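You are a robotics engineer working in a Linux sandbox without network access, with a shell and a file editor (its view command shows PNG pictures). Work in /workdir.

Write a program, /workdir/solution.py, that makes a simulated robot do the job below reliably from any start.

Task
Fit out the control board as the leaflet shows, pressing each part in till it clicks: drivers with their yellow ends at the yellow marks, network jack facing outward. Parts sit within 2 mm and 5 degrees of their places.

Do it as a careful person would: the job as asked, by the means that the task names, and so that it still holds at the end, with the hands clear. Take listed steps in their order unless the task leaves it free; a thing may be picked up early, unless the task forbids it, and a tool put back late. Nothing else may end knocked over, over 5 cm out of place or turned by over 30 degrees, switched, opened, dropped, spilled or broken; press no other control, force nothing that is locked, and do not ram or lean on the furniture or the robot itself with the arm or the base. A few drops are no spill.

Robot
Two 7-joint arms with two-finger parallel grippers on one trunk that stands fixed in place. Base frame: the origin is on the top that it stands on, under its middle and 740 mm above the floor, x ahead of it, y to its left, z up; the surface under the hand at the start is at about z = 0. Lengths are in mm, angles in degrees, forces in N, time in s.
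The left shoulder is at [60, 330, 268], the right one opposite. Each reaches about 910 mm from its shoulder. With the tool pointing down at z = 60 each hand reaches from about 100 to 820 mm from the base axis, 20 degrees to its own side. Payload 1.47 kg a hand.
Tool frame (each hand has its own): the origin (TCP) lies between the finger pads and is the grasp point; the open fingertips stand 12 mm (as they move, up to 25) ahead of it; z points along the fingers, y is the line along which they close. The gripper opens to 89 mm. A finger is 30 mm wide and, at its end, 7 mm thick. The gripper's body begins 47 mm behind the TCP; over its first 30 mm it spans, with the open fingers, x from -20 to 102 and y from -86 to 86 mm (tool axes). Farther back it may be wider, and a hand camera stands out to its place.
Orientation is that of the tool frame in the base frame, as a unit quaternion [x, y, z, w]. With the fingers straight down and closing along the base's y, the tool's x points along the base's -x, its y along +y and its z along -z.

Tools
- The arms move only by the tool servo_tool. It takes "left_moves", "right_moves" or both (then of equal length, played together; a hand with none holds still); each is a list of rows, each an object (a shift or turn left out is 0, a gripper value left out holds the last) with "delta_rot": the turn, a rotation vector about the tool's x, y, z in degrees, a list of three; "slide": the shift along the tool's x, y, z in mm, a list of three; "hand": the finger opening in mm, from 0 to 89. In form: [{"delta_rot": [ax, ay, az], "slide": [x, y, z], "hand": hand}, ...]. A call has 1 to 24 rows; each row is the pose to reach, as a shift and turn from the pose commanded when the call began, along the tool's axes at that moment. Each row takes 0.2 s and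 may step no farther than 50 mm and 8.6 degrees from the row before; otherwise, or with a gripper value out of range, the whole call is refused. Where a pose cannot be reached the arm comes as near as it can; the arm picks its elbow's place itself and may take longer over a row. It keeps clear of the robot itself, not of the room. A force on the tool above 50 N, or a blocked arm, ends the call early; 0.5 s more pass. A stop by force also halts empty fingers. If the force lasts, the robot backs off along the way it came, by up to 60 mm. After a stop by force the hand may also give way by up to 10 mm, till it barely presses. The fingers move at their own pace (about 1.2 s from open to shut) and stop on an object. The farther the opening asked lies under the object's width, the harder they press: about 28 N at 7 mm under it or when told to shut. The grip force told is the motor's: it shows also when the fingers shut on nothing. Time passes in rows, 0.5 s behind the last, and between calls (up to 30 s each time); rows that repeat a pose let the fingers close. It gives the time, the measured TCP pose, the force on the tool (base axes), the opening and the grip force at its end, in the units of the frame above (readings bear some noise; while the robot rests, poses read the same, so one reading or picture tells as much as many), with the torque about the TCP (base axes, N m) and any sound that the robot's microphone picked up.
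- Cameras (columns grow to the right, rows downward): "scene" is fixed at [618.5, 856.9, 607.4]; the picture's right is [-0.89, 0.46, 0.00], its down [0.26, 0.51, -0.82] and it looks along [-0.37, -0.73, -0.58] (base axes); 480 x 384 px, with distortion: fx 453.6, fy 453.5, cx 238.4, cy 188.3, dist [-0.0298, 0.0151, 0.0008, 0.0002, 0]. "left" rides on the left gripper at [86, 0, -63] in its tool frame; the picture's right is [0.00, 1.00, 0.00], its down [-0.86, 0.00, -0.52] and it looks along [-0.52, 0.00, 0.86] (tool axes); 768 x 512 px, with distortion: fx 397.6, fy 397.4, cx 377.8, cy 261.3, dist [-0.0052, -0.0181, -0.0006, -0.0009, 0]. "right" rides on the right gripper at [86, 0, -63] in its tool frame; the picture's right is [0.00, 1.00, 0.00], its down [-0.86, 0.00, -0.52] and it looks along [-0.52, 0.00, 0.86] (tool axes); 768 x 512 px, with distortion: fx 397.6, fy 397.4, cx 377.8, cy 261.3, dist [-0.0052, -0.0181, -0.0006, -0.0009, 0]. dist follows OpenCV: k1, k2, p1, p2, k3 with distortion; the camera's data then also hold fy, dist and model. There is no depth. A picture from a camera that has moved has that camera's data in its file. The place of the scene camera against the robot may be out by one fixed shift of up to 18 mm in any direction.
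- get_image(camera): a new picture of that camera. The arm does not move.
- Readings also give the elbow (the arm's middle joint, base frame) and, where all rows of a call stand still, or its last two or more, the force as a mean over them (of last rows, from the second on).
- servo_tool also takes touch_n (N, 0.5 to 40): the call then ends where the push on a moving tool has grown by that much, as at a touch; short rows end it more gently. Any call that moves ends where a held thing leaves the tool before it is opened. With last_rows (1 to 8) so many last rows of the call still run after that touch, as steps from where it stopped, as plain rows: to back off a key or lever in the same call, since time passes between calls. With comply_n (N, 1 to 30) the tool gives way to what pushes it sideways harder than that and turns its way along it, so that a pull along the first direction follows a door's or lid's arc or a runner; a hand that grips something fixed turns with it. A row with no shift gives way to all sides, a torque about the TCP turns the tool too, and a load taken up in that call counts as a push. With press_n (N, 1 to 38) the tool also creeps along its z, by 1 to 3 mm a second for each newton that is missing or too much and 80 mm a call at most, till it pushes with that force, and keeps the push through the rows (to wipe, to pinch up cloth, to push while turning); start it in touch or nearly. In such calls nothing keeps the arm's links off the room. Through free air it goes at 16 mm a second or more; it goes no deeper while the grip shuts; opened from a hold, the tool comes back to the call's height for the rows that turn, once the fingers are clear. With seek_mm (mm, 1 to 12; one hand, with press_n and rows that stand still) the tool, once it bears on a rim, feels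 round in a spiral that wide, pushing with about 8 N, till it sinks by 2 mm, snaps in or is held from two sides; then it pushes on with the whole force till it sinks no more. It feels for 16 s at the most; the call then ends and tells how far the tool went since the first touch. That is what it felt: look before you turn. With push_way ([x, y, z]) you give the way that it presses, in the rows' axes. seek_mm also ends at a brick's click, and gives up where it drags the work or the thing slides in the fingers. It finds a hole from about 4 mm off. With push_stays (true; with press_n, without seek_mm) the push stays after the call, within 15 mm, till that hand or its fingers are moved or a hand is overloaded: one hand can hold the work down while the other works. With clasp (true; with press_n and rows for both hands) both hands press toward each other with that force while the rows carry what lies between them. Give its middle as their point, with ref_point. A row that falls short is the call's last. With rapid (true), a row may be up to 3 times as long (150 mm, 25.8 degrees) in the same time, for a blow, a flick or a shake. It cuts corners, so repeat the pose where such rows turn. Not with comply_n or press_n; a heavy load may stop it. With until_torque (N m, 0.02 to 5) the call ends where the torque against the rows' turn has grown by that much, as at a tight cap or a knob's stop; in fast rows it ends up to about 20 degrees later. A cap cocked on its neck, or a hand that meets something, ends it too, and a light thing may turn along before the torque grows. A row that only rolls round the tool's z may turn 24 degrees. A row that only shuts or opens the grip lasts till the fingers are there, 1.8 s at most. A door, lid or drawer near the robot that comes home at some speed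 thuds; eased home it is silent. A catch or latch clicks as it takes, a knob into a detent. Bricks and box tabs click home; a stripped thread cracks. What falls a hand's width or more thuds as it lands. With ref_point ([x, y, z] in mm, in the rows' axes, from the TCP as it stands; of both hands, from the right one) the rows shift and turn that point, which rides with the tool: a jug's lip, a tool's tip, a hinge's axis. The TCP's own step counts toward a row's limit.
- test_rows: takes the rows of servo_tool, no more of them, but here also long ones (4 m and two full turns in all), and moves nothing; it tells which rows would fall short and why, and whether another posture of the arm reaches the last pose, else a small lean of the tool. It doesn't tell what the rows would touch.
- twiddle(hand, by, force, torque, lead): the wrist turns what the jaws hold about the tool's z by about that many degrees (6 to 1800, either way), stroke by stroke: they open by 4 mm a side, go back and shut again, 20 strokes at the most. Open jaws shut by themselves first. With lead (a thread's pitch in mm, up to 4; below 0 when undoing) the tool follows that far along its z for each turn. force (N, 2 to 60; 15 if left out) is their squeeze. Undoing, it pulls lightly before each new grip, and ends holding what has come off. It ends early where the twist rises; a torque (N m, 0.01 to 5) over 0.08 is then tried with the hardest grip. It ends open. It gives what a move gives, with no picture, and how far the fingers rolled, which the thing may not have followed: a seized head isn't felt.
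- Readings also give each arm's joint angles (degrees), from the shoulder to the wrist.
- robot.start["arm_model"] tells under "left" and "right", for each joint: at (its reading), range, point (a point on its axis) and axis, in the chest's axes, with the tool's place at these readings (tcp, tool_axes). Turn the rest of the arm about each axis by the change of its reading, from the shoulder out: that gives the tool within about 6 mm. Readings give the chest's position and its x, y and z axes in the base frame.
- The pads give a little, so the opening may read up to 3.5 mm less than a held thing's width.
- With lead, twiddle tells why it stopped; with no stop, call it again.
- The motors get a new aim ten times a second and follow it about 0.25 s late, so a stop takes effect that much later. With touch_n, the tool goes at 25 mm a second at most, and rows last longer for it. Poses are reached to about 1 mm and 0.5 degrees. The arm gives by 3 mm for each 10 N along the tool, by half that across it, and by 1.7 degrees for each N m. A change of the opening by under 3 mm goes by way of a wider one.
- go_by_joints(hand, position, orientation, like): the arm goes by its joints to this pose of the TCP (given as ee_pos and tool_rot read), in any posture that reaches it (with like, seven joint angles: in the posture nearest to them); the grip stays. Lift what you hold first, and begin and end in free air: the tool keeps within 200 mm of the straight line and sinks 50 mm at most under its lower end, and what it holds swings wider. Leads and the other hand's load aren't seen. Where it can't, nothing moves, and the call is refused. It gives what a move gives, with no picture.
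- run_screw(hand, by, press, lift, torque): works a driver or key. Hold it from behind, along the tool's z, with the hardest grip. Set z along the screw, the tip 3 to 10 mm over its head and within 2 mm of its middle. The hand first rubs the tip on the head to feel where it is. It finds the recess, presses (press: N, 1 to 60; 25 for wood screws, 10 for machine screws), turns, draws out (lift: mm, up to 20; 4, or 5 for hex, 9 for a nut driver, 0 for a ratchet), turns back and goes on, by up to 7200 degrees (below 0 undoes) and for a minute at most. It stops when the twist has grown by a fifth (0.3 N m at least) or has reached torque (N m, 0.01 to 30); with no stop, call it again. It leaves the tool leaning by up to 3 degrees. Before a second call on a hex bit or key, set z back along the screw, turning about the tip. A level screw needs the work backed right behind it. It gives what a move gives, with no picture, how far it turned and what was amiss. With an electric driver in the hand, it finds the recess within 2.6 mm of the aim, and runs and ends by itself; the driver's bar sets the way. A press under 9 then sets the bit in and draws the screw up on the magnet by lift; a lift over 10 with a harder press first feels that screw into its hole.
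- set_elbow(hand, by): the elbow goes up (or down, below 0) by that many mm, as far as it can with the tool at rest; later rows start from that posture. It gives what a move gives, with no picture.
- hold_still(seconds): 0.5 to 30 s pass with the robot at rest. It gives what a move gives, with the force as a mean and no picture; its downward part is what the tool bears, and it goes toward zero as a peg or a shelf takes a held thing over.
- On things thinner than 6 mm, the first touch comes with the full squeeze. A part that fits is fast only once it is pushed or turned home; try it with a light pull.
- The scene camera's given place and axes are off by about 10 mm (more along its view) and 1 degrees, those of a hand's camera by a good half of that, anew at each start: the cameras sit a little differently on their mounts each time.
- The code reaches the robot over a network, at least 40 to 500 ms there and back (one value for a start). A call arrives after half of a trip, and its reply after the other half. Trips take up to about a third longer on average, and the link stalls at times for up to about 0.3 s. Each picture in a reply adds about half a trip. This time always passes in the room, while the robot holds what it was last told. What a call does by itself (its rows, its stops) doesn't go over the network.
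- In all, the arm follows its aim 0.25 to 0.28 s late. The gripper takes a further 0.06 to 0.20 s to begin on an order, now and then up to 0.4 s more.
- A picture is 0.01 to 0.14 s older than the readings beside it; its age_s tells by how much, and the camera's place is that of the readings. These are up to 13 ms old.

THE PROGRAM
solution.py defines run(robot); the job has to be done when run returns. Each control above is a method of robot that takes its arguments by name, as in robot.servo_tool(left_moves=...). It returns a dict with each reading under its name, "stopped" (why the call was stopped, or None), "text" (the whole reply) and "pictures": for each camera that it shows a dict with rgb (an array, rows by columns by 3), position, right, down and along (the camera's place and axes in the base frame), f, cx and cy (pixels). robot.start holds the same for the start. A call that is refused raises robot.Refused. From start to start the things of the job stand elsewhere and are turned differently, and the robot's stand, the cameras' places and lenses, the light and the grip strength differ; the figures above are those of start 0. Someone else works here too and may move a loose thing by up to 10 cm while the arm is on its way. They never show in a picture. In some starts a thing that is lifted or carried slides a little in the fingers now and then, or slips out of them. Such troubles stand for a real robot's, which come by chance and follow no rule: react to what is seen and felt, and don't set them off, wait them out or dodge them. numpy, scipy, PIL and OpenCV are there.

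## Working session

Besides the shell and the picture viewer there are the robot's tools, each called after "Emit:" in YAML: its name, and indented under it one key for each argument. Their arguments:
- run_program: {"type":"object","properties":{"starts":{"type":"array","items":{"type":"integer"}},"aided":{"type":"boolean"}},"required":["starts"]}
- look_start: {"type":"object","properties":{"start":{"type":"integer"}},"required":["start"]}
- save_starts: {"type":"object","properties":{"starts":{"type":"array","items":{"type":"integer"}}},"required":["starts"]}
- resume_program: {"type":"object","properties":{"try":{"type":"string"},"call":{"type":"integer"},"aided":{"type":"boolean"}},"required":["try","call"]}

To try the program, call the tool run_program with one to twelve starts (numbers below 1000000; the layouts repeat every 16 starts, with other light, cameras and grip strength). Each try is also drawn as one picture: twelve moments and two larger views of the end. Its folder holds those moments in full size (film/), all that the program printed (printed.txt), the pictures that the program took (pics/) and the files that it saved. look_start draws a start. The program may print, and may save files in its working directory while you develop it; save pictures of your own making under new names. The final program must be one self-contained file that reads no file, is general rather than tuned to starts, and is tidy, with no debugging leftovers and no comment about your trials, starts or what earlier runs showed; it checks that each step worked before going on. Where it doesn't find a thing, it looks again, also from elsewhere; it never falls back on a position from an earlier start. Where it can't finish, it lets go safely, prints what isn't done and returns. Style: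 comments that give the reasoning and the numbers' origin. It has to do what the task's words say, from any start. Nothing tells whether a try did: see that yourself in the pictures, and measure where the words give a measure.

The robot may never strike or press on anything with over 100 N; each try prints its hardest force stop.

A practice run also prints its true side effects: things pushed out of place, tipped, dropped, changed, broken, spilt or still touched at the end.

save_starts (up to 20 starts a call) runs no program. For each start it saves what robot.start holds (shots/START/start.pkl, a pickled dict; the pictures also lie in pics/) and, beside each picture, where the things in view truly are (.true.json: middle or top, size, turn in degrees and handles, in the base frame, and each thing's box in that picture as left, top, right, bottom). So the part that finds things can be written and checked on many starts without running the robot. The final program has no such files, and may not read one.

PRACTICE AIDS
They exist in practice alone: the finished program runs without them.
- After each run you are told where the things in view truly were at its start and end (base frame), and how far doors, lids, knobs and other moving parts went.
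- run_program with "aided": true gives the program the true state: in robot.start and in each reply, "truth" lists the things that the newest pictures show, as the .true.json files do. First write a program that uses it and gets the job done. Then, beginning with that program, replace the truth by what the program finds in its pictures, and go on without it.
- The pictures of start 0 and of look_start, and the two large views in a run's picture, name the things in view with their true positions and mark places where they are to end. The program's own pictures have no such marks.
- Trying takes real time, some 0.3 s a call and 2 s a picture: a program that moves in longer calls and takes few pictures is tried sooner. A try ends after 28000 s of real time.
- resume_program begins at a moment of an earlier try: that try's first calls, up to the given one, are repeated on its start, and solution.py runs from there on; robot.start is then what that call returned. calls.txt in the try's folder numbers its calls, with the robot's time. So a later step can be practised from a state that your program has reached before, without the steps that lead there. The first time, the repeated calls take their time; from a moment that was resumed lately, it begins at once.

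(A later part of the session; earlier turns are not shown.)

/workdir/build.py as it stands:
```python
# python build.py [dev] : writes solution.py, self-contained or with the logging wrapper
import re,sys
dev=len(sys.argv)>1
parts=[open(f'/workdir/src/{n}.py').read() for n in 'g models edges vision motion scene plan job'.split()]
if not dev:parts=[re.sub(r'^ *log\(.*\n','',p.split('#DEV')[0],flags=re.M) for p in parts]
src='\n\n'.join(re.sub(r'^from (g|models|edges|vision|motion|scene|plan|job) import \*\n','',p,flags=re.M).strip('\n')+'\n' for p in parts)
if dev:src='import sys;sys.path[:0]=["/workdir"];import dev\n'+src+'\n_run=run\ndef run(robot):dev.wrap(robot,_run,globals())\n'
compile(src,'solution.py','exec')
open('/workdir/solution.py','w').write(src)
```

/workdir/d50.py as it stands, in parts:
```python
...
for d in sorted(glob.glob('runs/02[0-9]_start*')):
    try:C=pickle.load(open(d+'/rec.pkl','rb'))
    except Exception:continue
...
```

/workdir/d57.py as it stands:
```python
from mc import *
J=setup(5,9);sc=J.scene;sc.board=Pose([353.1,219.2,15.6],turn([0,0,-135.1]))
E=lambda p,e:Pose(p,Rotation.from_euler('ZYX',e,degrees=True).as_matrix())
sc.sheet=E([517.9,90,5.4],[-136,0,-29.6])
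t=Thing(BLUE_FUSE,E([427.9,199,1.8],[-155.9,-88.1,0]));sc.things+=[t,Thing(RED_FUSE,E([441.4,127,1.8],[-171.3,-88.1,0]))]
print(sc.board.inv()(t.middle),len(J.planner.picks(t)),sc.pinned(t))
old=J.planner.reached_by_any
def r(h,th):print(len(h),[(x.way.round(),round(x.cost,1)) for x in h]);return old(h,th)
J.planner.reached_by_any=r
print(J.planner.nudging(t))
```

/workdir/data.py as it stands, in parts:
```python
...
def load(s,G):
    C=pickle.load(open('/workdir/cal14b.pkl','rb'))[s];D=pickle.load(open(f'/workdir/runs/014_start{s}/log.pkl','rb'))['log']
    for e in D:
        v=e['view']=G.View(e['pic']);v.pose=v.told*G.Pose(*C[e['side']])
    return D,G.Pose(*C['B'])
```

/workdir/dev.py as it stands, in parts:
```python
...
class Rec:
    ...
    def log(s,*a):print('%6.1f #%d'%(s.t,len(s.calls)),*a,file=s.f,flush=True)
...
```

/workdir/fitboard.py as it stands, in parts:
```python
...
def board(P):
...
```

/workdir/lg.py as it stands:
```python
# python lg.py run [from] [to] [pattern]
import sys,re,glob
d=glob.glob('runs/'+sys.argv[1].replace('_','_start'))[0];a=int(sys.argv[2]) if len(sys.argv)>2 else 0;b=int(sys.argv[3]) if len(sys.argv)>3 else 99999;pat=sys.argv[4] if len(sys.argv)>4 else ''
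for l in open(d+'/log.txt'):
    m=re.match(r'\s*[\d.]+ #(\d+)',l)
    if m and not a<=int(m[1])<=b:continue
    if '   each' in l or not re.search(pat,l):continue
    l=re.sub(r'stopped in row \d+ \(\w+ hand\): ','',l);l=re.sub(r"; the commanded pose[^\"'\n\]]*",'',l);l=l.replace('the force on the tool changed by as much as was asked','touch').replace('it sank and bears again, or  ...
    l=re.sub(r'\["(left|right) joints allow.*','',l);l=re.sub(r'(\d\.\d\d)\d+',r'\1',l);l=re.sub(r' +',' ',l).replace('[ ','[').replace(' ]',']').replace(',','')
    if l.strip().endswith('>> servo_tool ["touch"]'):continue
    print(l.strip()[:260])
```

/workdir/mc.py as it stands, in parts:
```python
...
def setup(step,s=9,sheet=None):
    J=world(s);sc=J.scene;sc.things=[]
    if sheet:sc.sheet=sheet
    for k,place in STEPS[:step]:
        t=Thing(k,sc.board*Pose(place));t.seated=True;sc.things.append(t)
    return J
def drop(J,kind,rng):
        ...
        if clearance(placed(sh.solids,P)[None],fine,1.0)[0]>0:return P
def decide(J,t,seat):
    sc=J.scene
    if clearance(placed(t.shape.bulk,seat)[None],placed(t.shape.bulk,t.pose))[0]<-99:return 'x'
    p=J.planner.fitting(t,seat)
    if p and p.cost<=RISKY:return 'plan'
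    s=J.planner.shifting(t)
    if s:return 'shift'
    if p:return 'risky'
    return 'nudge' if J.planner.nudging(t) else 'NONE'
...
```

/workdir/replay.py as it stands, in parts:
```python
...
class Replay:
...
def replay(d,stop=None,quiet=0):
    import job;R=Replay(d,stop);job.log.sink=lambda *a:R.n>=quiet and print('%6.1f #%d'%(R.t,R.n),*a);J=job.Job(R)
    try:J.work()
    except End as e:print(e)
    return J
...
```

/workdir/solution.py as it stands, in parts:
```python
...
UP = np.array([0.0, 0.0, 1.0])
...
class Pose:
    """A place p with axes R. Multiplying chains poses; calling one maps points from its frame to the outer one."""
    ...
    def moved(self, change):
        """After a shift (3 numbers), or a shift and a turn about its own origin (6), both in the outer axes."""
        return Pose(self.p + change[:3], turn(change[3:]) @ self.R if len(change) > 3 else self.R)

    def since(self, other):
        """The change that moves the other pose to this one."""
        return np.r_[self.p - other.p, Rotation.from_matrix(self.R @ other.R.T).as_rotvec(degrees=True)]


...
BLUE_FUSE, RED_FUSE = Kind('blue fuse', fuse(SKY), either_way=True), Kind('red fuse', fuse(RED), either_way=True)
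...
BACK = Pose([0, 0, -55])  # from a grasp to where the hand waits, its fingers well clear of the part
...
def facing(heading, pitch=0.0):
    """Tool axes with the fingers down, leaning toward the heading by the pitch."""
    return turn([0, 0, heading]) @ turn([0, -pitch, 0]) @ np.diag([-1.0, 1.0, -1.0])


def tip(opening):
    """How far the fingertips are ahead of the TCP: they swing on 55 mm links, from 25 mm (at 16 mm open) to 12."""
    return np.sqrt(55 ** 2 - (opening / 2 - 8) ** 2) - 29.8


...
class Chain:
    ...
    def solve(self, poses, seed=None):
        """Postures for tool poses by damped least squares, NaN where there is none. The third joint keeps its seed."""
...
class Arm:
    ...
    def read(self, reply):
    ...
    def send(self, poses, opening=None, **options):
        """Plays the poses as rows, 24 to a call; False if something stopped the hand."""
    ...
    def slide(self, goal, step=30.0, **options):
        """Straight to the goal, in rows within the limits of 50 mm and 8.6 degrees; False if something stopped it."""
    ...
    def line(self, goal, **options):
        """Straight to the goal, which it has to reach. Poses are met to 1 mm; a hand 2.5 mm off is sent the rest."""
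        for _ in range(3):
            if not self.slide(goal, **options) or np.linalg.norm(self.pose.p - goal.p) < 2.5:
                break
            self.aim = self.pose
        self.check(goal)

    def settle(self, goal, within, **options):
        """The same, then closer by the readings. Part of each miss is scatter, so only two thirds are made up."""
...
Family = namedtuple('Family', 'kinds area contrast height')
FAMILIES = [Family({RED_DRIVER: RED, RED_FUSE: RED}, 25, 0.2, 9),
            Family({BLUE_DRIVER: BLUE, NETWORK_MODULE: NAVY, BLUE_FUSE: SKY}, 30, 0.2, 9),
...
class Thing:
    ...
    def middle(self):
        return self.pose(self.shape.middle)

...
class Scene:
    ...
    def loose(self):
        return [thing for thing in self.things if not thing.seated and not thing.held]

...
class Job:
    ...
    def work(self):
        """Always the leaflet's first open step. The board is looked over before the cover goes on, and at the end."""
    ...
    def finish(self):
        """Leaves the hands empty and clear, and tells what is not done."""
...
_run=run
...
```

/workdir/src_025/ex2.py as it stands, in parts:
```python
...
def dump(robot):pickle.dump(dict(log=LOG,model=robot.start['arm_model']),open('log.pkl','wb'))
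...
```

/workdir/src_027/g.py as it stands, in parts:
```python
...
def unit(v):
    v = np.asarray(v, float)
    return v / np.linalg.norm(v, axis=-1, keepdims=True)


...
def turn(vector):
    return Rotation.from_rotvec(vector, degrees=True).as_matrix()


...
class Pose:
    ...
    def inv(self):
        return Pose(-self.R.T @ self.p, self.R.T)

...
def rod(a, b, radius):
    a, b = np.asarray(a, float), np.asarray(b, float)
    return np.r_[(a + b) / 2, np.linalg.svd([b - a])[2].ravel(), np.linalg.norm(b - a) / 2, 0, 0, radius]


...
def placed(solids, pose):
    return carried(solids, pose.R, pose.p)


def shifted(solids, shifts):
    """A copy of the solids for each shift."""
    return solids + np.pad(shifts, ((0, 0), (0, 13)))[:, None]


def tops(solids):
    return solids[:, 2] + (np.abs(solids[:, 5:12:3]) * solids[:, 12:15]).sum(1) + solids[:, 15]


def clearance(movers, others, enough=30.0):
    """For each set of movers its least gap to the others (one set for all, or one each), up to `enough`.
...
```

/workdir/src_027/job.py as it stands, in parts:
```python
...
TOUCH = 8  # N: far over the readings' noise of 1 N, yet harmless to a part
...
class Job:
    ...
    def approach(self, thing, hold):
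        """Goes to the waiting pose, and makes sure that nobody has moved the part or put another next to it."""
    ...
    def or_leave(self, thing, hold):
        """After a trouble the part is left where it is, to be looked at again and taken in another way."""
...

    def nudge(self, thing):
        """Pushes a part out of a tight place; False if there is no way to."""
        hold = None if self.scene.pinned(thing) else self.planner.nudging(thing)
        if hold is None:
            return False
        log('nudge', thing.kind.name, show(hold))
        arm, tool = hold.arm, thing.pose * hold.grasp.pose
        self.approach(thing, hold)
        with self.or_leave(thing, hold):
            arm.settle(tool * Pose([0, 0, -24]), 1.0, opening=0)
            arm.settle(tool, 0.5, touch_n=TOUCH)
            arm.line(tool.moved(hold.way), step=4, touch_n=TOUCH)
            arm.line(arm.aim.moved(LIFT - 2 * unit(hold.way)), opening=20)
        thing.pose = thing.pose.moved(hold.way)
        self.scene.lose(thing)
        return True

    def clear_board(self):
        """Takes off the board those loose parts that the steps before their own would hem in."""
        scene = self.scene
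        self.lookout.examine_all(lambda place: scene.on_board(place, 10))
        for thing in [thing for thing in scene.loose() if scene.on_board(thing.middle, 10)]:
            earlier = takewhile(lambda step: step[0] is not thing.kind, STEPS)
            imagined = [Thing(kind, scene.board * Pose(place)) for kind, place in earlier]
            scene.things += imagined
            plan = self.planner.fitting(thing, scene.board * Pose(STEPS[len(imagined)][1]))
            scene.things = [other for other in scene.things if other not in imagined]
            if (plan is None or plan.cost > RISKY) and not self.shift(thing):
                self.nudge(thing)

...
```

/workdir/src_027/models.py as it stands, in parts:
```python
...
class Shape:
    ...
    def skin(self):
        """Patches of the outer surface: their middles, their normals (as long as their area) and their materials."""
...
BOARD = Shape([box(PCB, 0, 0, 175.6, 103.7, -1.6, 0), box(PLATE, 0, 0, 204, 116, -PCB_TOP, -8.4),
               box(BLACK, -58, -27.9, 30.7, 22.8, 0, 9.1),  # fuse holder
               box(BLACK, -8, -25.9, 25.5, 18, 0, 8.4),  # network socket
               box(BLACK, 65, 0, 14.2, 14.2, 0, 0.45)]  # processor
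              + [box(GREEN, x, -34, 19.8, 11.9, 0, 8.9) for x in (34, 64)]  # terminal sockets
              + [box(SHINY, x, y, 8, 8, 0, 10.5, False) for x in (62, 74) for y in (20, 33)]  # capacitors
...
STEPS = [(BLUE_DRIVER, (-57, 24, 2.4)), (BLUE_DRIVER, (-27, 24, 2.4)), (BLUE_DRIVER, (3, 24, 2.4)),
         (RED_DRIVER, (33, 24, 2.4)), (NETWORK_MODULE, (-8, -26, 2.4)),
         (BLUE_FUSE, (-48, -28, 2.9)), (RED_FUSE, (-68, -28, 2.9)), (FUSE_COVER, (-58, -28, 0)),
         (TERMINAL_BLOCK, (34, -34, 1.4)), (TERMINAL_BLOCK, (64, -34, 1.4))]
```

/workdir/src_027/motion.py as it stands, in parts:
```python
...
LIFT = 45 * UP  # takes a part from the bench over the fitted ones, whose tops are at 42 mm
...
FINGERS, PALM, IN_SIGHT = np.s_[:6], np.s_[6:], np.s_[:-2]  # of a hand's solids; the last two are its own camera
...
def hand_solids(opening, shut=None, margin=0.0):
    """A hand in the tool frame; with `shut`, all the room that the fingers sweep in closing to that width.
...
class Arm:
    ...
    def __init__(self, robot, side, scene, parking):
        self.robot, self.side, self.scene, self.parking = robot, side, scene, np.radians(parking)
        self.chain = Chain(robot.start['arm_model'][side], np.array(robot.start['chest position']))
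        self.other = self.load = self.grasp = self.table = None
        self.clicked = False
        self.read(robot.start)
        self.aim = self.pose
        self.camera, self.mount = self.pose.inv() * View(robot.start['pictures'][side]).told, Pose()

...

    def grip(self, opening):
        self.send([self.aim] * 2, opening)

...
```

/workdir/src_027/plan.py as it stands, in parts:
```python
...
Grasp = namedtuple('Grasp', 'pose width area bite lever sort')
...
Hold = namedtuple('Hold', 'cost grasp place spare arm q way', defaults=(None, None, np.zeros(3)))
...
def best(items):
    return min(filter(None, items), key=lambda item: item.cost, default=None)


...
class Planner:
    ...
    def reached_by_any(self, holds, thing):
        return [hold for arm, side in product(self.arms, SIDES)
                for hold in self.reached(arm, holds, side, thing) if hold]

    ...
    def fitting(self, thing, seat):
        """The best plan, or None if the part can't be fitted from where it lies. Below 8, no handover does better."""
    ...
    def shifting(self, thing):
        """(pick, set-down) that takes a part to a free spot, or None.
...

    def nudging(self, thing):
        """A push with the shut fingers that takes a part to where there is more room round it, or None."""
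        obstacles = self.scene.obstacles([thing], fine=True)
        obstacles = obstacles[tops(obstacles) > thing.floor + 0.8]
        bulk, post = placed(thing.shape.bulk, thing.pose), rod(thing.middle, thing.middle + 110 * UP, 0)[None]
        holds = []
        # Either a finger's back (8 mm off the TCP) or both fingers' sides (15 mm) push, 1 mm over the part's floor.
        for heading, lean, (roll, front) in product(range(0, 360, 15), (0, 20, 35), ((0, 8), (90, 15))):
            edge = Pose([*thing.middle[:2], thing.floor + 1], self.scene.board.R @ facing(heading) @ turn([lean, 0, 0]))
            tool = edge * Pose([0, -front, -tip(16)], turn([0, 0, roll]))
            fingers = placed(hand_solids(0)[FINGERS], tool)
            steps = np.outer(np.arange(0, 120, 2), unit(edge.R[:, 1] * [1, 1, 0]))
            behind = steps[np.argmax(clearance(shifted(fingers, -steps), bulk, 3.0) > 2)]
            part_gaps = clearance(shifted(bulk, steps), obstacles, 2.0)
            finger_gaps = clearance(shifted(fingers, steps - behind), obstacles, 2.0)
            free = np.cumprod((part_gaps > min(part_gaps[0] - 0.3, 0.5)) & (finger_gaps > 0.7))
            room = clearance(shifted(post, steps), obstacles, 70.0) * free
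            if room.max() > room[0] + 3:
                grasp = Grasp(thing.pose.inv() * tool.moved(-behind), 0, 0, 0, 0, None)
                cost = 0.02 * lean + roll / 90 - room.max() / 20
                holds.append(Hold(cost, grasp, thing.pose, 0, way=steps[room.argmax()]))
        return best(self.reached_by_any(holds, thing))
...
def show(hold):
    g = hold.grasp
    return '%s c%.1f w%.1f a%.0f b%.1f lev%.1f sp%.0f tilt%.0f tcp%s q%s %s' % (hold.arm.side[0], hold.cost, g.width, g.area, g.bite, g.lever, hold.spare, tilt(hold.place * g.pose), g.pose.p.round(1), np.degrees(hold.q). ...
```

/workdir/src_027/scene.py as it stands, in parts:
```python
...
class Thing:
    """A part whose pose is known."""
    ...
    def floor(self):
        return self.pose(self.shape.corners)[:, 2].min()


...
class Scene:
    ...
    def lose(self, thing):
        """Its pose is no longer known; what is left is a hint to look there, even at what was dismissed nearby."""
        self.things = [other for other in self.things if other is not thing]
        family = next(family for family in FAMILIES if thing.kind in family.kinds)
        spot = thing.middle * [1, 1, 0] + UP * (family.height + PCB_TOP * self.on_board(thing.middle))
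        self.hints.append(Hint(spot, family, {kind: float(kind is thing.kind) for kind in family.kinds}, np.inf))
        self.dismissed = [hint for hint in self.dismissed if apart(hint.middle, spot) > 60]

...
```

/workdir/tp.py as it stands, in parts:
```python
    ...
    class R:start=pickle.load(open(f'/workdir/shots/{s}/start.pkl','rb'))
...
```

```bash
cd /workdir; python lg.py 027_54 0 50 | cut -c1-200; python lg.py 027_54 150 216 | grep -v -E "refit|entry|pressed" | cut -c1-200; for d in runs/02[5-7]_start*; do echo -n "$(basename $d) $(grep -m3 ' board ' $d/log.txt | sed 's/.*support//' | tr '\n' ' ') | "; done; python - <<'E'
import cv2,glob,numpy as np
F=sorted(glob.glob('/workdir/runs/027_start54/pics/*.png'))[3:9]
I=[cv2.resize(cv2.imread(f),None,fx=.66,fy=.66) for f in F]
cv2.imwrite('/workdir/v/a.png',np.vstack([np.hstack(I[:3]),np.hstack(I[3:])]))
E
```

```text
11.0 #6 board [909.4 -197.2 23.3] [-151.2 4. 1.1] score 5966 area 11410 support 0.40
15.6 #8 board [464.3 -141.4 12.3] [46.5 1.5 0.4] score 8794 area 17200 support 0.46
18.9 #10 board [642.4 108.7 16.3] [-135. -0.3 1.6] score 10114 area 17682 support 0.45
25.1 #13 board [344.6 222.2 7.9] [-134.4 0. 0.2] score 6694 area 9954 support 0.79
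32.6 #17 board [490. -74.8 15.2] [44.2 0.5 0.2] score 13644 area 22301 support 0.40
32.6 #17 TROUBLE the board is not to be seen
39.1 #22 board [348.8 214.8 5.9] [-134.4 0.1 0.9] score 10258 area 15269 support 0.86
39.1 #22 survey 324 148
43.3 #24 survey 177 90
46.6 #26 survey 87 43
46.6 #26 calibrated 2 3 [354.7 219.1 15.6] [-134.5 -0. -0.] [([-3.26 8.98 -3.21 -0.06 -0.22 0.16]) ([0. 0. 0. 0. 0. 0.])]
46.6 #26 fixture [516.6 71.8 5.4] [-135.2 -0. -29.6] score 42786 area 58491 support 0.82
46.6 #26 fixture [194.8 89.6 0.] [-134.6 -0. 0.] score 11786 area 16426 support 0.85
77.6 #43 calibrated 10 11 [353.8 219.2 15.6] [-135. 0. 0.] [([-0.84 5.33 -5.91 -0.28 -0.58 0.55]) ([-1.07 -1.9  -5.04 0.34 -0.29 -0.42])]
77.6 #43 fixture [516.6 67.1 5.4] [-135.8 -0. -29.6] score 44324 area 60702 support 1.00
77.6 #43 fixture [195.1 88.9 -0.] [-135.1 -0. 0.] score 12638 area 16499 support 0.90
77.6 #43 hints 121 [([479.0 208.0 9.0] 'red driver') ([253.0 70.0 9.0] 'blue fuse') ([243.0 115.0 9.0] 'blue fuse') ([523.0 305.0 9.0] 'blue driver') ([561.0 220.0 9.0] 'blue driver') ([531.0 144.0 9.
87.3 #47 identify [361.99 296.95 24.99] blue fuse [362.6 298. 8.8] [-46.4 0.9 -0.1] score 317 area 313 support 0.55
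87.3 #47 identify [326.69 320.95 8.96] red fuse [339.8 317.4 1.9] [162.7 88.1 0.] score 640 area 582 support 0.82
87.3 #47 plan blue fuse (4.9 'l c1.5 w19.0 a33 b7.7 lev0.1 sp5 tilt0 tcp[-8.8 0. 36.1] q[5. -10. 0. 164. 0. 26. -42.] [-9. 3. 0.]' 'l c3.2 w19.0 a33 b7.7 lev0.1 sp5 tilt1 tcp[-8.8 0. 36.1] q[12. -10. 
87.3 #47 ===== blue driver (-57 24 2.4)
291.3 #152 confirm red driver [-0.03 0.27 0.56 0.79 0.48 0.05] off 0.35 score 323 area 199 support 0.94
291.3 #152 ===== network module (-8 -26 2.4)
299.2 #156 identify [296.09 74.21 9.25] network module [296.9 73.4 0.1] [50.9 -0. -0.] score 1266 area 1147 support 0.84
307.6 #160 identify [334.19 298.13 9.82] blue fuse [329.6 288.8 1.8] [92.3 88.1 -0.] score 267 area 605 support 0.14
316.4 #164 identify [249.02 66.1 9.26] blue fuse [257.2 52.1 -6.] [154.7 62.5 16.1] score 189 area 450 support 0.34
316.4 #164 plan network module (2.6 'l c1.1 w21.0 a200 b12.3 lev0.0 sp5 tilt0 tcp[0. -2.5 36.] q[47. 1. 0. 153. 0. 25. -82.] ' 'l c1.5 w21.0 a200 b12.3 lev0.0 sp5 tilt0 tcp[0. -2.5 36.] q[17. -13. 0. 
323.8 #166 confirm network module [0.12 -0.05 -0.13 -0.2 0.49 -0.24] off 0.19 score 256 area 618 support 0.77
323.8 #166 gone network module [296.94 73.37 11.76] 0.18
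323.8 #166 TROUBLE something has changed next to the network module
323.8 #166 ===== network module (-8 -26 2.4)
332.0 #170 identify [394.43 105.75 14.78] fuse cover [396.2 103.7 25.7] [62.8 -0. 180.] score 1571 area 2409 support 0.63
340.6 #174 identify [296.48 74.02 8.98] network module [296.8 73.4 0.] [50.7 0. 0.] score 1225 area 1135 support 0.85
340.6 #174 plan network module (2.5 'l c1.0 w21.0 a200 b12.3 lev0.0 sp5 tilt0 tcp[-0. -2.5 36.] q[47. 1. 0. 153. 0. 25. -82.] ' 'l c1.5 w21.0 a200 b12.3 lev0.0 sp5 tilt0 tcp[-0. -2.5 36.] q[17. -13. 0
347.7 #176 confirm network module [0.01 0.33 -0.34 0.04 1. -0.09] off 0.20 score 504 area 618 support 0.86
355.8 #180 closed left 20.9 21.0 [0.1 -0. -0.21] [-0.6 0. -0.2]
384.1 #195 >> servo_tool ['the left tool went since the first touch: [-0.7 0.5 -5.7]' 'heard: snap' 'sank']
387.1 #198 confirm network module [0.3 -0.13 -0.38 0.05 -0.79 0.05] off 0.29 score 450 area 618 support 0.86
387.1 #198 ===== blue fuse (-48 -28 2.9)
387.1 #198 plan blue fuse (4.7 'l c1.5 w19.0 a33 b7.7 lev0.1 sp5 tilt0 tcp[-8.8 0. 36.1] q[5. -10. 0. 164. 0. 26. -42.] [-9. 3. 0.]' 'l c3.2 w19.0 a33 b7.7 lev0.1 sp5 tilt1 tcp[-8.8 0. 36.1] q[12. -10
392.2 #200 confirm blue fuse [0.08 -0.1 -0.1 0.02 0.64 -0.39] off 0.24 score 68 area 176 support 0.85
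392.2 #200 gone blue fuse [362.66 297.95 18.33] 0.24
392.2 #200 TROUBLE something has changed next to the blue fuse
392.2 #200 ===== blue fuse (-48 -28 2.9)
403.7 #206 identify [158.47 128.77 9.07] blue fuse [164.4 129.2 21.1] [-45.7 0.1 179.9] score 118 area 260 support 0.56
415.1 #211 identify [364.2 298.42 23.11] blue fuse [362.8 297.5 9.2] [133. -0.5 -0.2] score 197 area 277 support 0.66
415.1 #211 plan blue fuse (6.3 'r c1.4 w0.8 a42 b4.7 lev0.6 sp5 tilt7 tcp[0. -3.6 -20.8] q[76. 21. 0. 121. 5. 43. 27.] ' 'l c1.9 w4.7 a182 b9.7 lev0.0 sp5 tilt0 tcp[0. 3.5 34.2] q[11. -8. 0. 160. 0. 2
435.9 #214 confirm blue fuse [0.23 -0.3 0.07 -0.31 -0.2 0.23] off 0.44 score -26 area 85 support 0.20
435.9 #214 TROUBLE the blue fuse is no longer where it was
435.9 #214 ===== blue fuse (-48 -28 2.9)
435.9 #214 plan blue fuse (4.9 'l c1.6 w19.0 a33 b7.7 lev0.1 sp5 tilt0 tcp[8.6 0. 36.1] q[5. -10. 0. 164. -0. 26. -41.] [-9. 5. 0.]' 'l c3.2 w19.0 a33 b7.7 lev0.1 sp5 tilt0 tcp[8.6 0. 36.1] q[12. -10.
025_start16  0.62]  | 025_start20  0.59]  | 025_start21  0.55]  | 025_start22  0.60]  | 025_start23  0.63]  | 025_start25  0.38]  | 025_start28  0.53]  | 025_start31  0.61]  | 026_start33  0.92  | 026_start34  0.92  | 026_start35  0.80  | 026_start36  0.92  | 026_start37  0.89  | 026_start40  0.82  | 026_start42  0.89  | 026_start43  0.89  | 026_start45  0.90  | 026_start46  0.75  | 027_start48  0.82  | 027_start49  0.83  | 027_start50  0.92  | 027_start51  0.76  | 027_start52  0.88  | 027_start53  0.90  | 027_start54  0.40  0.46  0.45  | 027_start55  0.89  | 027_start56  0.81  | 027_start57  0.73  | 027_start58  0.91  | 027_start59  0.29  0.83  | 
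```

View /workdir/v/a.png

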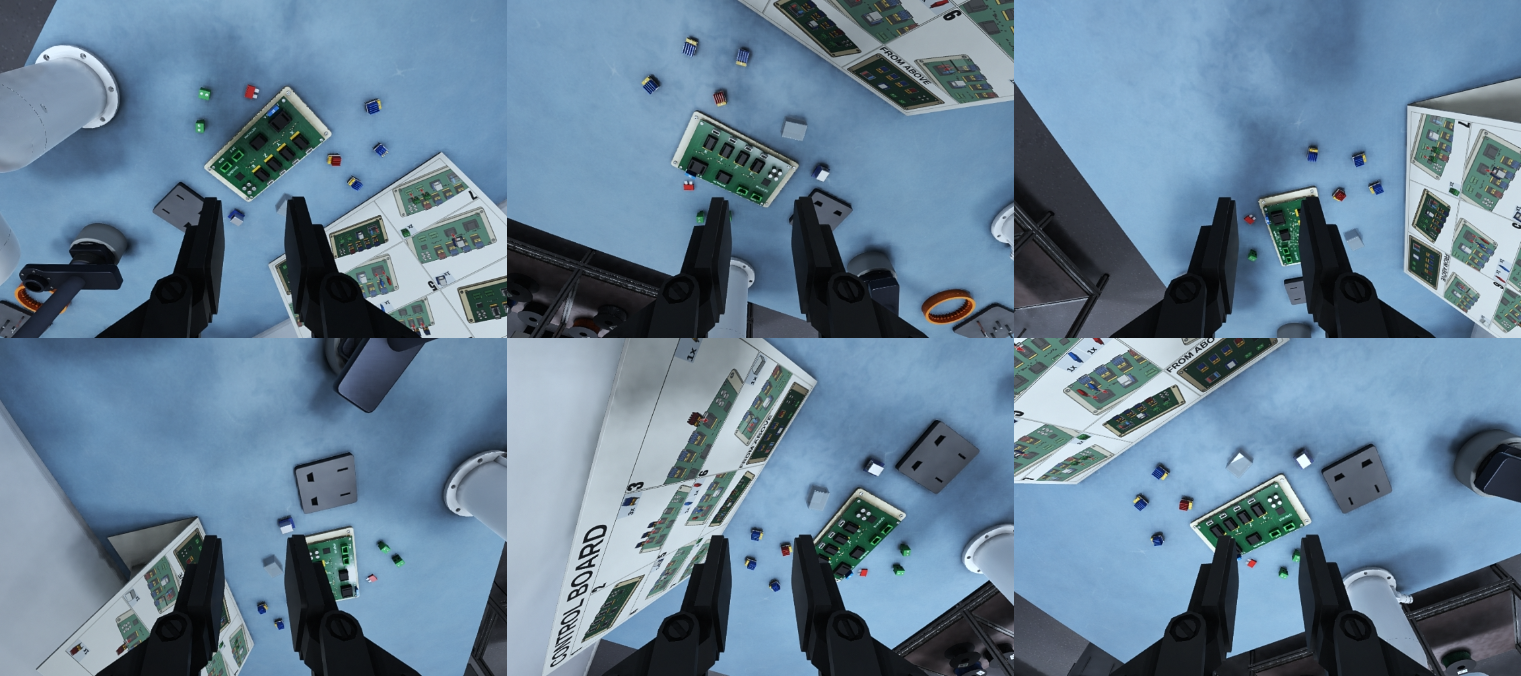

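```bash
cd /workdir; cat > pic.py <<'E'
# python pic.py RUN_START call call ... : the photos of these calls side by side in v/a.png
import sys,glob,pickle,cv2,numpy as np
d=glob.glob('/workdir/runs/'+sys.argv[1].replace('_','_start'))[0]
def files(d):
    F=sorted(glob.glob(d+'/pics/*.png'),key=lambda f:int(f.split('/')[-1].split('_')[0]))[3:];k=0;M={}
    for i,(n,_,r) in enumerate(pickle.load(open(d+'/rec.pkl','rb'))['calls']):
        if isinstance(r,dict):
            for c in r['pictures']:M[i+1]=F[k];k+=1
    return M
M=files(d);I=[cv2.imread(M[max(m for m in M if m<=int(n))]) for n in sys.argv[2:]]
if len(I)>2:I+=[I[0]*0]*(len(I)%2)
cv2.imwrite('/workdir/v/a.png',np.vstack([np.hstack(I[k:k+2]) for k in range(0,len(I),2)]))
E
python pic.py 027_54 166 200 206 160
```

```text
(no output)
```

View /workdir/v/a.png

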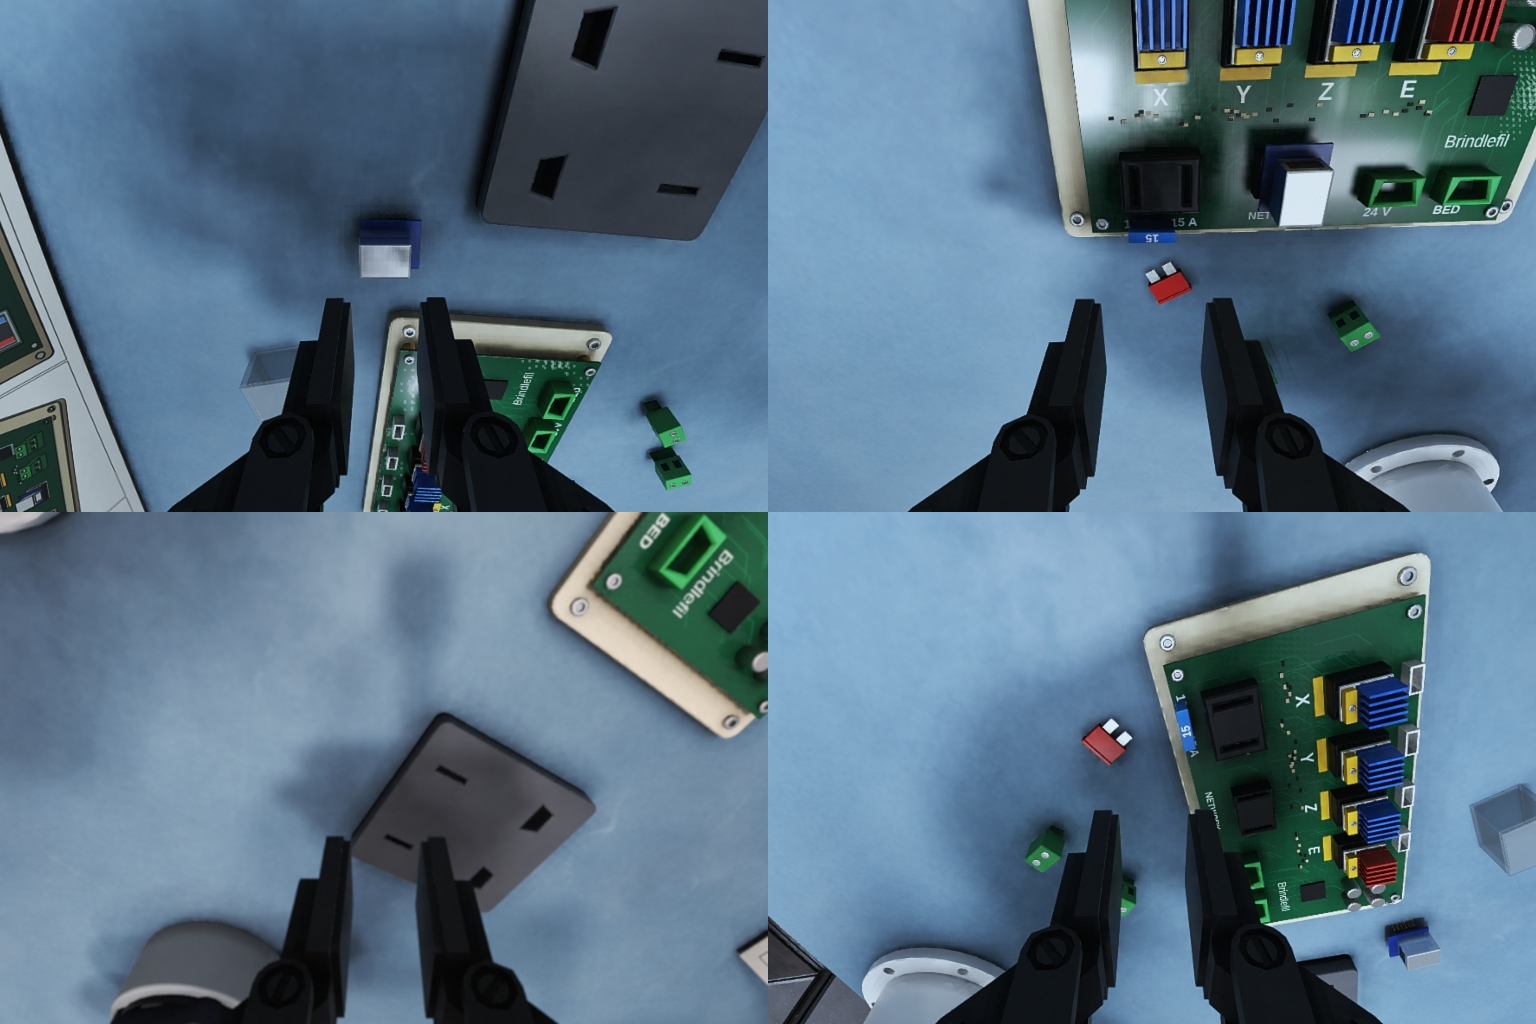

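```bash
cd /workdir; cat >> dev.py <<'E'
class Hybrid:
    """Replays the first n recorded calls, then goes on with the live robot."""
    def __init__(s,robot,d,n):
        from replay import Replay
        s.live,s.rep,s.n=robot,Replay(d),n;s.start=s.rep.start;s.Refused=s.rep.Refused=robot.Refused
    def __getattr__(s,name):return getattr(s.rep if s.rep.n<s.n else s.live,name)
def save_state(J,f):
    P=lambda p:p and (p.p,p.R);sc=J.scene
    pickle.dump(dict(fix=[P(sc.board),P(sc.sheet),P(sc.rack)],things=[(t.kind.name,P(t.pose),t.seated) for t in sc.things if not t.held],
      hints=[(h.middle,[(k.name,v) for k,v in h.fits.items()],h.distance) for h in sc.hints],unseen=sc.unseen,arms=[(P(a.mount),a.table,a.chain,P(a.camera)) for a in J.arms]),open(f,'wb'))
def load_state(G,robot,f):
    """A Job on a resumed robot, with what an earlier try knew at that moment."""
    S=pickle.load(open(f,'rb'));P=lambda p:p and G['Pose'](*p);K={k.name:k for k,_ in G['STEPS']}
    S0=pickle.load(open(f.replace('.state','.start'),'rb'));live=robot.start;robot.start=S0;J=G['Job'](robot);sc=J.scene
    sc.board,sc.sheet,sc.rack=map(P,S['fix']);sc.unseen=S['unseen']
    for n,p,seated in S['things']:sc.things.append(G['Thing'](K[n],P(p)));sc.things[-1].seated=seated
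    for m,fits,d in S['hints']:fits={K[n]:v for n,v in fits};sc.hints.append(G['Hint'](m,next(F for F in G['FAMILIES'] if set(F.kinds)==set(fits)),fits,d))
    r=robot.hold_still(seconds=.5)
    for a,(m,t,_,c) in zip(J.arms,S['arms']):a.mount,a.table=P(m),t;a.read(r);a.aim=a.pose
    return J
E
sed -i 's/(P(a.mount),a.table,a.chain,P(a.camera))/(P(a.mount),a.table,None,P(a.camera))/' dev.py
cat > state.py <<'E'
# python state.py RUN_START call [srcdir] : saves what the program knew after that call, for resuming there
import sys;sys.path[:0]=['/workdir']
from replay import *
sys.path.insert(0,'/workdir/'+(sys.argv[3] if len(sys.argv)>3 else 'src_'+sys.argv[1][:3]))
d='runs/'+sys.argv[1].replace('_','_start');n=int(sys.argv[2]);J=replay(d,n,9999);f=f'v/{sys.argv[1]}_{n}'
save_state(J,f+'.state');pickle.dump(J.robot.start,open(f+'.start','wb'))
print(f,'resume at call',sum(not isinstance(c[2],str) for c in J.robot.calls[:n]),[(t.kind.name,t.middle.round()) for t in J.scene.loose()])
E
cat > resume.py <<'E'
# python resume.py STATE [code file] : solution.py that goes on from a saved state
import sys,os
os.system('python build.py dev');s=open('solution.py').read()
body=open(sys.argv[2]).read() if len(sys.argv)>2 else 'def go(J):\n    J.lookout.get_bearings=J.clear_board=lambda:0;J.work();J.finish()\n'
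s+=body+f'\ndef _run(robot):go(dev.load_state(globals(),robot,"/workdir/v/{sys.argv[1]}.state"))\n'
open('solution.py','w').write(s)
E
python state.py 027_57 164
cat > x1.py <<'E'
def go(J):
    sc=J.scene;t=[t for t in sc.loose() if t.kind is BLUE_FUSE][0];arm=J.arms[0]
    def truth():
        r=J.robot.get_image(camera=arm.side);log('TRUE',[(x['name'],x['centre'],x['yaw'],x['tilt']) for x in r['truth'] if 'blue fuse' in x['name']])
    top=t.pose(t.shape.corners)[:,2].max();c=t.pose([0,0,13]);out=sc.board.R[:,1];along=sc.board.R[:,0]
    tool=Pose([*(c+2*out)[:2],top+tip(16)],sc.board.R@facing(180))
    log(top,tool,np.degrees(arm.chain.solve([tool])))
    arm.go(arm.chain.solve([tool*BACK])[0]);truth()
    for F,way in ((4,out*15),(8,along*25),(3,-along*25),(6,out*15)):
        arm.settle(tool.moved(8*UP),0.6,opening=0)
        arm.slide(tool.moved(-4*UP),touch_n=F);log('down',arm.pose.since(tool),arm.force,arm.stopped)
        arm.send([arm.aim]*3);log('rest',arm.pose.since(tool),arm.force)
        arm.send([arm.aim.moved(way*s) for s in np.linspace(.1,1,10)],press_n=F);log('dragged',way,arm.pose.since(tool),arm.force,arm.stopped)
        tool=tool.moved(way);arm.aim=arm.pose;arm.line(tool*BACK,opening=30);truth()
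E
python resume.py 027_57_164 x1.py
```

```text
v/027_57_164 resume at call 164 [('red fuse', array([451., 128.,   2.])), ('blue fuse', array([437., 203.,   2.]))]
```

Emit:
resume_program:
  try: "027_start57"
  call: 164
  aided: true

```text
start 57: the program ran to its end; ended at 391 s after 36 calls; force stops 0; side effects: none; picture: runs/028_start57/film.png
truly, at the start (base frame, mm): blue motor driver middle [442.0, 426.0, 11.0], turned -10.0 degrees; blue motor driver middle [514.0, 322.0, 11.0], turned -42.0 degrees; blue motor driver middle [341.0, 401.0, 11.0], turned -39.0 degrees; red motor driver middle [422.0, 377.0, 11.0], turned 86.0 degrees; network module middle [385.0, 436.0, 12.0], turned -63.0 degrees; red fuse middle [451.0, 129.0, 2.0], turned 9.0 degrees; blue fuse middle [415.0, 210.0, 18.0], turned -172.0 degrees; fuse cover middle [398.0, 96.0, 13.0], turned 48.0 degrees; terminal block middle [76.0, -2.0, 11.0], turned -30.0 degrees; terminal block middle [203.0, 269.0, 11.0], turned -21.0 degrees; control board leaflet middle [585.0, 21.0, 133.0], turned -136.0 degrees; fuse rack middle [194.0, 88.0, 7.0], turned -135.0 degrees
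truly, at the end (base frame, mm): blue motor driver middle [390.0, 221.0, 29.0], turned -135.0 degrees; blue motor driver middle [368.0, 200.0, 29.0], turned -135.0 degrees; blue motor driver middle [411.0, 243.0, 29.0], turned -135.0 degrees; red motor driver middle [347.0, 179.0, 29.0], turned -134.0 degrees; network module middle [341.0, 243.0, 29.0], turned -135.0 degrees; red fuse middle [451.0, 129.0, 2.0], turned 9.0 degrees; blue fuse middle [445.0, 175.0, 2.0], turned -155.0 degrees; fuse cover middle [398.0, 96.0, 13.0], turned 48.0 degrees; terminal block middle [76.0, -2.0, 11.0], turned -30.0 degrees; terminal block middle [203.0, 269.0, 11.0], turned -21.0 degrees; control board leaflet middle [585.0, 21.0, 133.0], turned -136.0 degrees; fuse rack middle [194.0, 88.0, 7.0], turned -135.0 degrees
```

```bash
cd /workdir; cut -c1-230 runs/028_start57/log.txt
```

```text
 333.6 #1 4.755501344938818 [441.1 202.9  30. ] [-135.1   -0.  -180. ] [[  18.49    9.93    0.    143.27   -0.01   26.8  -116.57]]
 337.6 #3 TRUE [('blue fuse', [437.0, 203.0, 2.0], -157.0, 88)]
 343.0 #6    >> servo_tool ["stopped in row 4 (left hand): the force on the tool changed by as much as was asked; the commanded pose now lies on the row's line, as far along as the tool got"]
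 343.0 #6 down [ 0.26  0.28 -0.36  0.04 -0.11 -0.17] [0.4 1.  1.3] stopped in row 4 (left hand): the force on the tool changed by as much as was asked; the commanded pose now lies on the row's line, as far along as the tool got
 344.5 #7 rest [ 0.26  0.28 -0.36  0.15 -0.06 -0.17] [-0.3  0.   1.2]
 347.5 #8 dragged [ 10.6  -10.62   0.  ] [ 11.36 -10.42  -0.56   0.19  -0.17  -0.17] [0.3 0.6 4.5] None
 348.9 #10 TRUE [('blue fuse', [444.0, 191.0, 2.0], -156.0, 88)]
 357.1 #15 down [ 0.46 -0.3  -0.36 -0.32 -0.13  0.08] [-1.6 -0.8  5.5] None
 358.7 #16 rest [ 0.56 -0.3  -0.36 -0.32 -0.13  0.08] [ 0.1 -0.6  4.3]
 361.7 #17 dragged [-17.69 -17.66   0.  ] [-15.14 -17.4   -0.56  -0.23  -0.34   0.34] [1.7 0.6 8. ] None
 364.2 #20 TRUE [('blue fuse', [427.0, 174.0, 2.0], -156.0, 88)]
 369.6 #23    >> servo_tool ["stopped in row 3 (left hand): the force on the tool changed by as much as was asked; the commanded pose now lies on the row's line, as far along as the tool got"]
 369.6 #23 down [ 0.26 -0.74 -0.26  0.06  0.15 -0.02] [-0.6 -0.6  0.3] stopped in row 3 (left hand): the force on the tool changed by as much as was asked; the commanded pose now lies on the row's line, as far along as the tool go
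 371.2 #24 rest [ 0.16  0.26 -0.36  0.06  0.15 -0.02] [0.  1.9 0.7]
 374.2 #25 dragged [17.69 17.66 -0.  ] [17.86 17.96 -0.36 -0.04  0.11  0.08] [ 0.1 -0.7  3.3] None
 375.6 #27 TRUE [('blue fuse', [434.0, 186.0, 2.0], -155.0, 88)]
 382.7 #31    >> servo_tool ["stopped in row 4 (left hand): the force on the tool changed by as much as was asked; the commanded pose now lies on the row's line, as far along as the tool got"]
 382.7 #31 down [ 0.46 -0.2  -0.36  0.04 -0.11 -0.28] [0.3 0.6 1.7] stopped in row 4 (left hand): the force on the tool changed by as much as was asked; the commanded pose now lies on the row's line, as far along as the tool got
 384.3 #32 rest [ 0.36 -0.1  -0.36  0.04 -0.11 -0.28] [0.2 0.8 0.3]
 387.3 #33 dragged [ 10.6  -10.62   0.  ] [ 11.66 -10.1   -0.66  -0.06  -0.15  -0.28] [-1.4  1.9  6.9] None
 389.9 #36 TRUE [('blue fuse', [445.0, 175.0, 2.0], -155.0, 88)]
 389.9 #36 END cpu 0 mem 96
```

```bash
cd /workdir; cat > sub.py <<'E'
def sub(f,a,b):
    p=f'/workdir/src/{f}.py';s=open(p).read();assert s.count(a)==1,(f,a,s.count(a));open(p,'w').write(s.replace(a,b))
def between(f,a,z,b):
    p=f'/workdir/src/{f}.py';s=open(p).read();assert s.count(a)==1,(f,a);i=s.index(a);j=s.index(z,i);open(p,'w').write(s[:i]+b+s[j:])
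E
python - <<'E'
from sub import *
between('plan','    def nudging(self, thing):','#DEV','''    def pushes(self, thing, heading):
        """(cost, grasp) for the shut fingers standing 2 mm behind a part, 1 mm over its floor.

        Either a finger's back (8 mm off the TCP) or both fingers' sides (15 mm) do the pushing.
        """
        bulk = placed(thing.shape.bulk, thing.pose)
        for lean, (roll, front) in product((0, 20, 35), ((0, 8), (90, 15))):
            edge = Pose([*thing.middle[:2], thing.floor + 1], self.scene.board.R @ facing(heading) @ turn([lean, 0, 0]))
            tool = edge * Pose([0, -front, -tip(16)], turn([0, 0, roll]))
            back = np.outer(np.arange(0, -40, -1), unit(edge.R[:, 1] * [1, 1, 0]))
            behind = back[np.argmax(clearance(shifted(placed(hand_solids(0)[FINGERS], tool), back), bulk, 3.0) > 2)]
            yield 0.5 + 0.02 * lean + roll / 90, Grasp(thing.pose.inv() * tool.moved(behind), 0, 0, 0, 0, None)

    def presses(self, thing):
        """(cost, grasp) for the shut fingertips, 30 by 14 mm, lying flat on 30 mm2 or more of a part's top.

        They grip better than the bench does, so the part then follows them whichever way they go.
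        """
        points, upward = thing.pose(thing.shape.skin[0]), thing.shape.skin[1] @ thing.pose.R[2]
        top = points[:, 2].max()
        upward = np.maximum(upward, 0) * (points[:, 2] > top - 1)
        for heading, x, y in product(range(0, 180, 30), (0, -9, 9, -17, 17), (0, -5, 5, -10, 10)):
            tool = Pose([*thing.middle[:2], top], self.scene.board.R @ facing(heading)) * Pose([x, y, -tip(16)])
            area = upward @ (np.abs(tool.inv()(points)[:, :2]) < (14, 6)).all(1)
            if area > 30:
                yield 60 / area, Grasp(thing.pose.inv() * tool, 0, area, 0, 0, None)

    def nudging(self, thing):
        """A push or a drag with the shut fingers that takes a part to where there is more room round it, or None."""
        obstacles = self.scene.obstacles([thing], fine=True)
        obstacles = obstacles[tops(obstacles) > thing.floor + 0.8]
        solids, post = placed(thing.shape.solids, thing.pose), rod(thing.middle, thing.middle + 110 * UP, 0)[None]

        def finger_gaps(grasp, steps):
            return clearance(shifted(placed(hand_solids(0)[FINGERS], thing.pose * grasp.pose), steps), obstacles, 2.0)

        holds, presses = [], [press for press in self.presses(thing) if finger_gaps(press[1], np.zeros((1, 3)))[0] > 1]
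        presses = sorted(presses, key=lambda press: press[0])[::len(presses) // 20 + 1]
        for heading in range(0, 360, 15):
            steps = np.outer(np.arange(0, 120, 3), self.scene.board.R @ facing(heading)[:, 1])
            gaps = clearance(shifted(solids, steps), obstacles, 2.0)
            steps = steps[np.cumprod(gaps > min(gaps[0] - 0.3, 0.5)) > 0]  # it may be touching something to begin with
            room = clearance(shifted(post, steps), obstacles, 60.0)
            for cost, grasp in [*self.pushes(thing, heading), *presses] if room.max() > room[0] + 3 else []:
                gain = (room - room[0]) * np.cumprod(finger_gaps(grasp, steps) > 0.7)
                if gain.max() > 3:
                    holds.append(Hold(cost - gain.max() / 12, grasp, thing.pose, 0, way=steps[gain.argmax()]))
        return best(self.reached_by_any(holds, thing))
''')
between('job','    def nudge(self, thing):','    def clear_board','''    def nudge(self, thing):
        """Pushes or drags a part out of a tight place; False if there is no way to."""
        hold = self.planner.nudging(thing)
        if hold is None:
            return False
        log('nudge', thing.kind.name, show(hold))
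        arm, tool = hold.arm, thing.pose * hold.grasp.pose
        self.approach(thing, hold)
        with self.or_leave(thing, hold):
            arm.settle(tool * Pose([0, 0, -24]), 1.0, opening=0)
            if hold.grasp.area:
                arm.settle(tool.moved(3 * UP), 0.5, touch_n=TOUCH)
                arm.wipe(hold.way, TOUCH)
            else:
                arm.settle(tool, 0.5, touch_n=TOUCH)
                arm.line(tool.moved(hold.way), step=4, touch_n=TOUCH)
            arm.line(arm.aim.moved(LIFT - 2 * unit(hold.way)), opening=20)
        thing.pose = thing.pose.moved(hold.way)
        self.scene.lose(thing)
        return True

''')
sub('motion','''    def grip(self, opening):''','''    def wipe(self, way, force):
        """Presses along the fingers, allowing 8 rows for the force to build up, and goes on pressing along a way."""
        self.send([self.aim.moved(way * max(row, 0) / 16) for row in range(-7, 17)], press_n=force)
        self.aim = self.pose

    def grip(self, opening):''')
E
python - <<'E'
s=open('/workdir/mc.py').read()
s=s[:s.index("def decide")]+'''def level(sc,t):
    xy=sc.board.inv()(t.middle)[:2];lv=15.6 if (abs(xy)<(87.8,51.8)).all() and t.floor>15 else 7.2 if (abs(xy)<(102,58)).all() and t.floor>7 else 0
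    t.pose=t.pose.moved(UP*(lv+.05-t.floor))
    out=sc.board.R@(np.r_[np.sign(xy)*(abs(xy)/(102,58)==(abs(xy)/(102,58)).max()),0])
    for _ in range(40):
        if clearance(placed(t.shape.solids,t.pose)[None],placed(BOARD.solids[:2],sc.board),1.)[0]>0:break
        t.pose=t.pose.moved(out*.5)
def decide(J,t,seat):
    path=''
    for _ in range(5):
        picks=J.planner.picks(t)
        if J.planner.shifting(t) or (picks and J.planner.fitting(t,seat)):return path+'ok'
        h=J.planner.nudging(t)
        if not h:return path+'NONE'
        path+='d' if h.grasp.area else 'p';t.pose=t.pose.moved(h.way);level(J.scene,t)
    return path+'NONE'
if __name__=='__main__':
    log.sink=lambda *a:0
    for step in eval(sys.argv[1]):
        C=Counter();t0=time.time()
        for n in range(int(sys.argv[2])):
            rng=np.random.default_rng(step*1000+n);J=setup(step,[9,5,10,3][n%4]);k,place=STEPS[step]
            t=Thing(k,drop(J,k,rng));J.scene.things.append(t);b=J.scene.board.inv()*t.pose;r=decide(J,t,J.scene.board*Pose(place));C[r]+=1
            if 'NONE' in r:print('  ',step,n,r,k.name,b(k.shape.middle).round(),'up',b.R[2].round(1),'z',b.R[:,2].round(1),'end',J.scene.board.inv()(t.middle).round(),flush=True)
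        print(step,k.name,dict(C),'%.0fs'%(time.time()-t0),flush=True)
'''
open('/workdir/mc.py','w').write(s)
E
python d57.py | cut -c1-300 | tail -1; (timeout 560 python mc.py "[5]" 80 > o1.txt & timeout 560 python mc.py "[6]" 80 > o2.txt; wait); cat o1.txt o2.txt
```

```text
Hold(cost=-2.982008479227269, grasp=Grasp(pose=[27.7  8.4 13.6] [-89.3  20.8  92. ], width=0, area=146.59943716736717, bite=0, lever=0, sort=None), place=[427.9 199.    1.8] [-155.9  -88.1    0. ], spare=0, arm=<motion.Arm object at 0x7f597ab25810>, q=array([ 0.94,  0.85,  0.  ,  1.37, -0.  ,  0.92,
   5 11 NONE blue fuse [-71. -49.  -6.] up [1. 0. 0.] z [-1.   0.1  0. ] end [-71. -49.  -6.]
   5 13 NONE blue fuse [-55. -49.  -6.] up [-1.  0.  0.] z [ 0.2 -1.   0. ] end [-55. -49.  -6.]
   5 17 NONE blue fuse [85. 13. -6.] up [1. 0. 0.] z [-1.  -0.1  0. ] end [85. 13. -6.]
   5 22 NONE blue fuse [-33. -29.   2.] up [1. 0. 0.] z [0. 1. 0.] end [-33. -29.   2.]
   5 69 NONE blue fuse [84. 18. -6.] up [1. 0. 0.] z [0.6 0.8 0. ] end [84. 18. -6.]
5 blue fuse {'dok': 37, 'ok': 35, 'ddok': 3, 'NONE': 5} 74s
   6 1 NONE red fuse [ 41. -50.  -6.] up [-1.  0.  0.] z [-1.   0.2  0. ] end [ 41. -50.  -6.]
   6 17 NONE red fuse [ 24. -49.  -6.] up [1. 0. 0.] z [1.  0.3 0. ] end [ 24. -49.  -6.]
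   6 27 NONE red fuse [-16. -49.  -6.] up [-1.  0.  0.] z [-1.  -0.2  0. ] end [-16. -49.  -6.]
   6 48 NONE red fuse [ 63. -48.  -6.] up [-1.  0.  0.] z [ 1.  -0.1  0. ] end [ 63. -48.  -6.]
   6 52 NONE red fuse [-35. -49.  -6.] up [-1.  0.  0.] z [0.9 0.4 0. ] end [-35. -49.  -6.]
   6 55 NONE red fuse [85. 22. -6.] up [-1.  0.  0.] z [ 0.9 -0.5  0. ] end [85. 22. -6.]
   6 63 NONE red fuse [ 41. -48.  -6.] up [-1.  0.  0.] z [0.9 0.4 0. ] end [ 41. -48.  -6.]
   6 69 NONE red fuse [ 86. -33.  -6.] up [1. 0. 0.] z [ 0.6 -0.8  0. ] end [ 86. -33.  -6.]
   6 79 NONE red fuse [-62.  52.  -6.] up [1. 0. 0.] z [-0. -1.  0.] end [-62.  52.  -6.]
6 red fuse {'ok': 36, 'NONE': 9, 'dok': 34, 'ddok': 1} 71s
```

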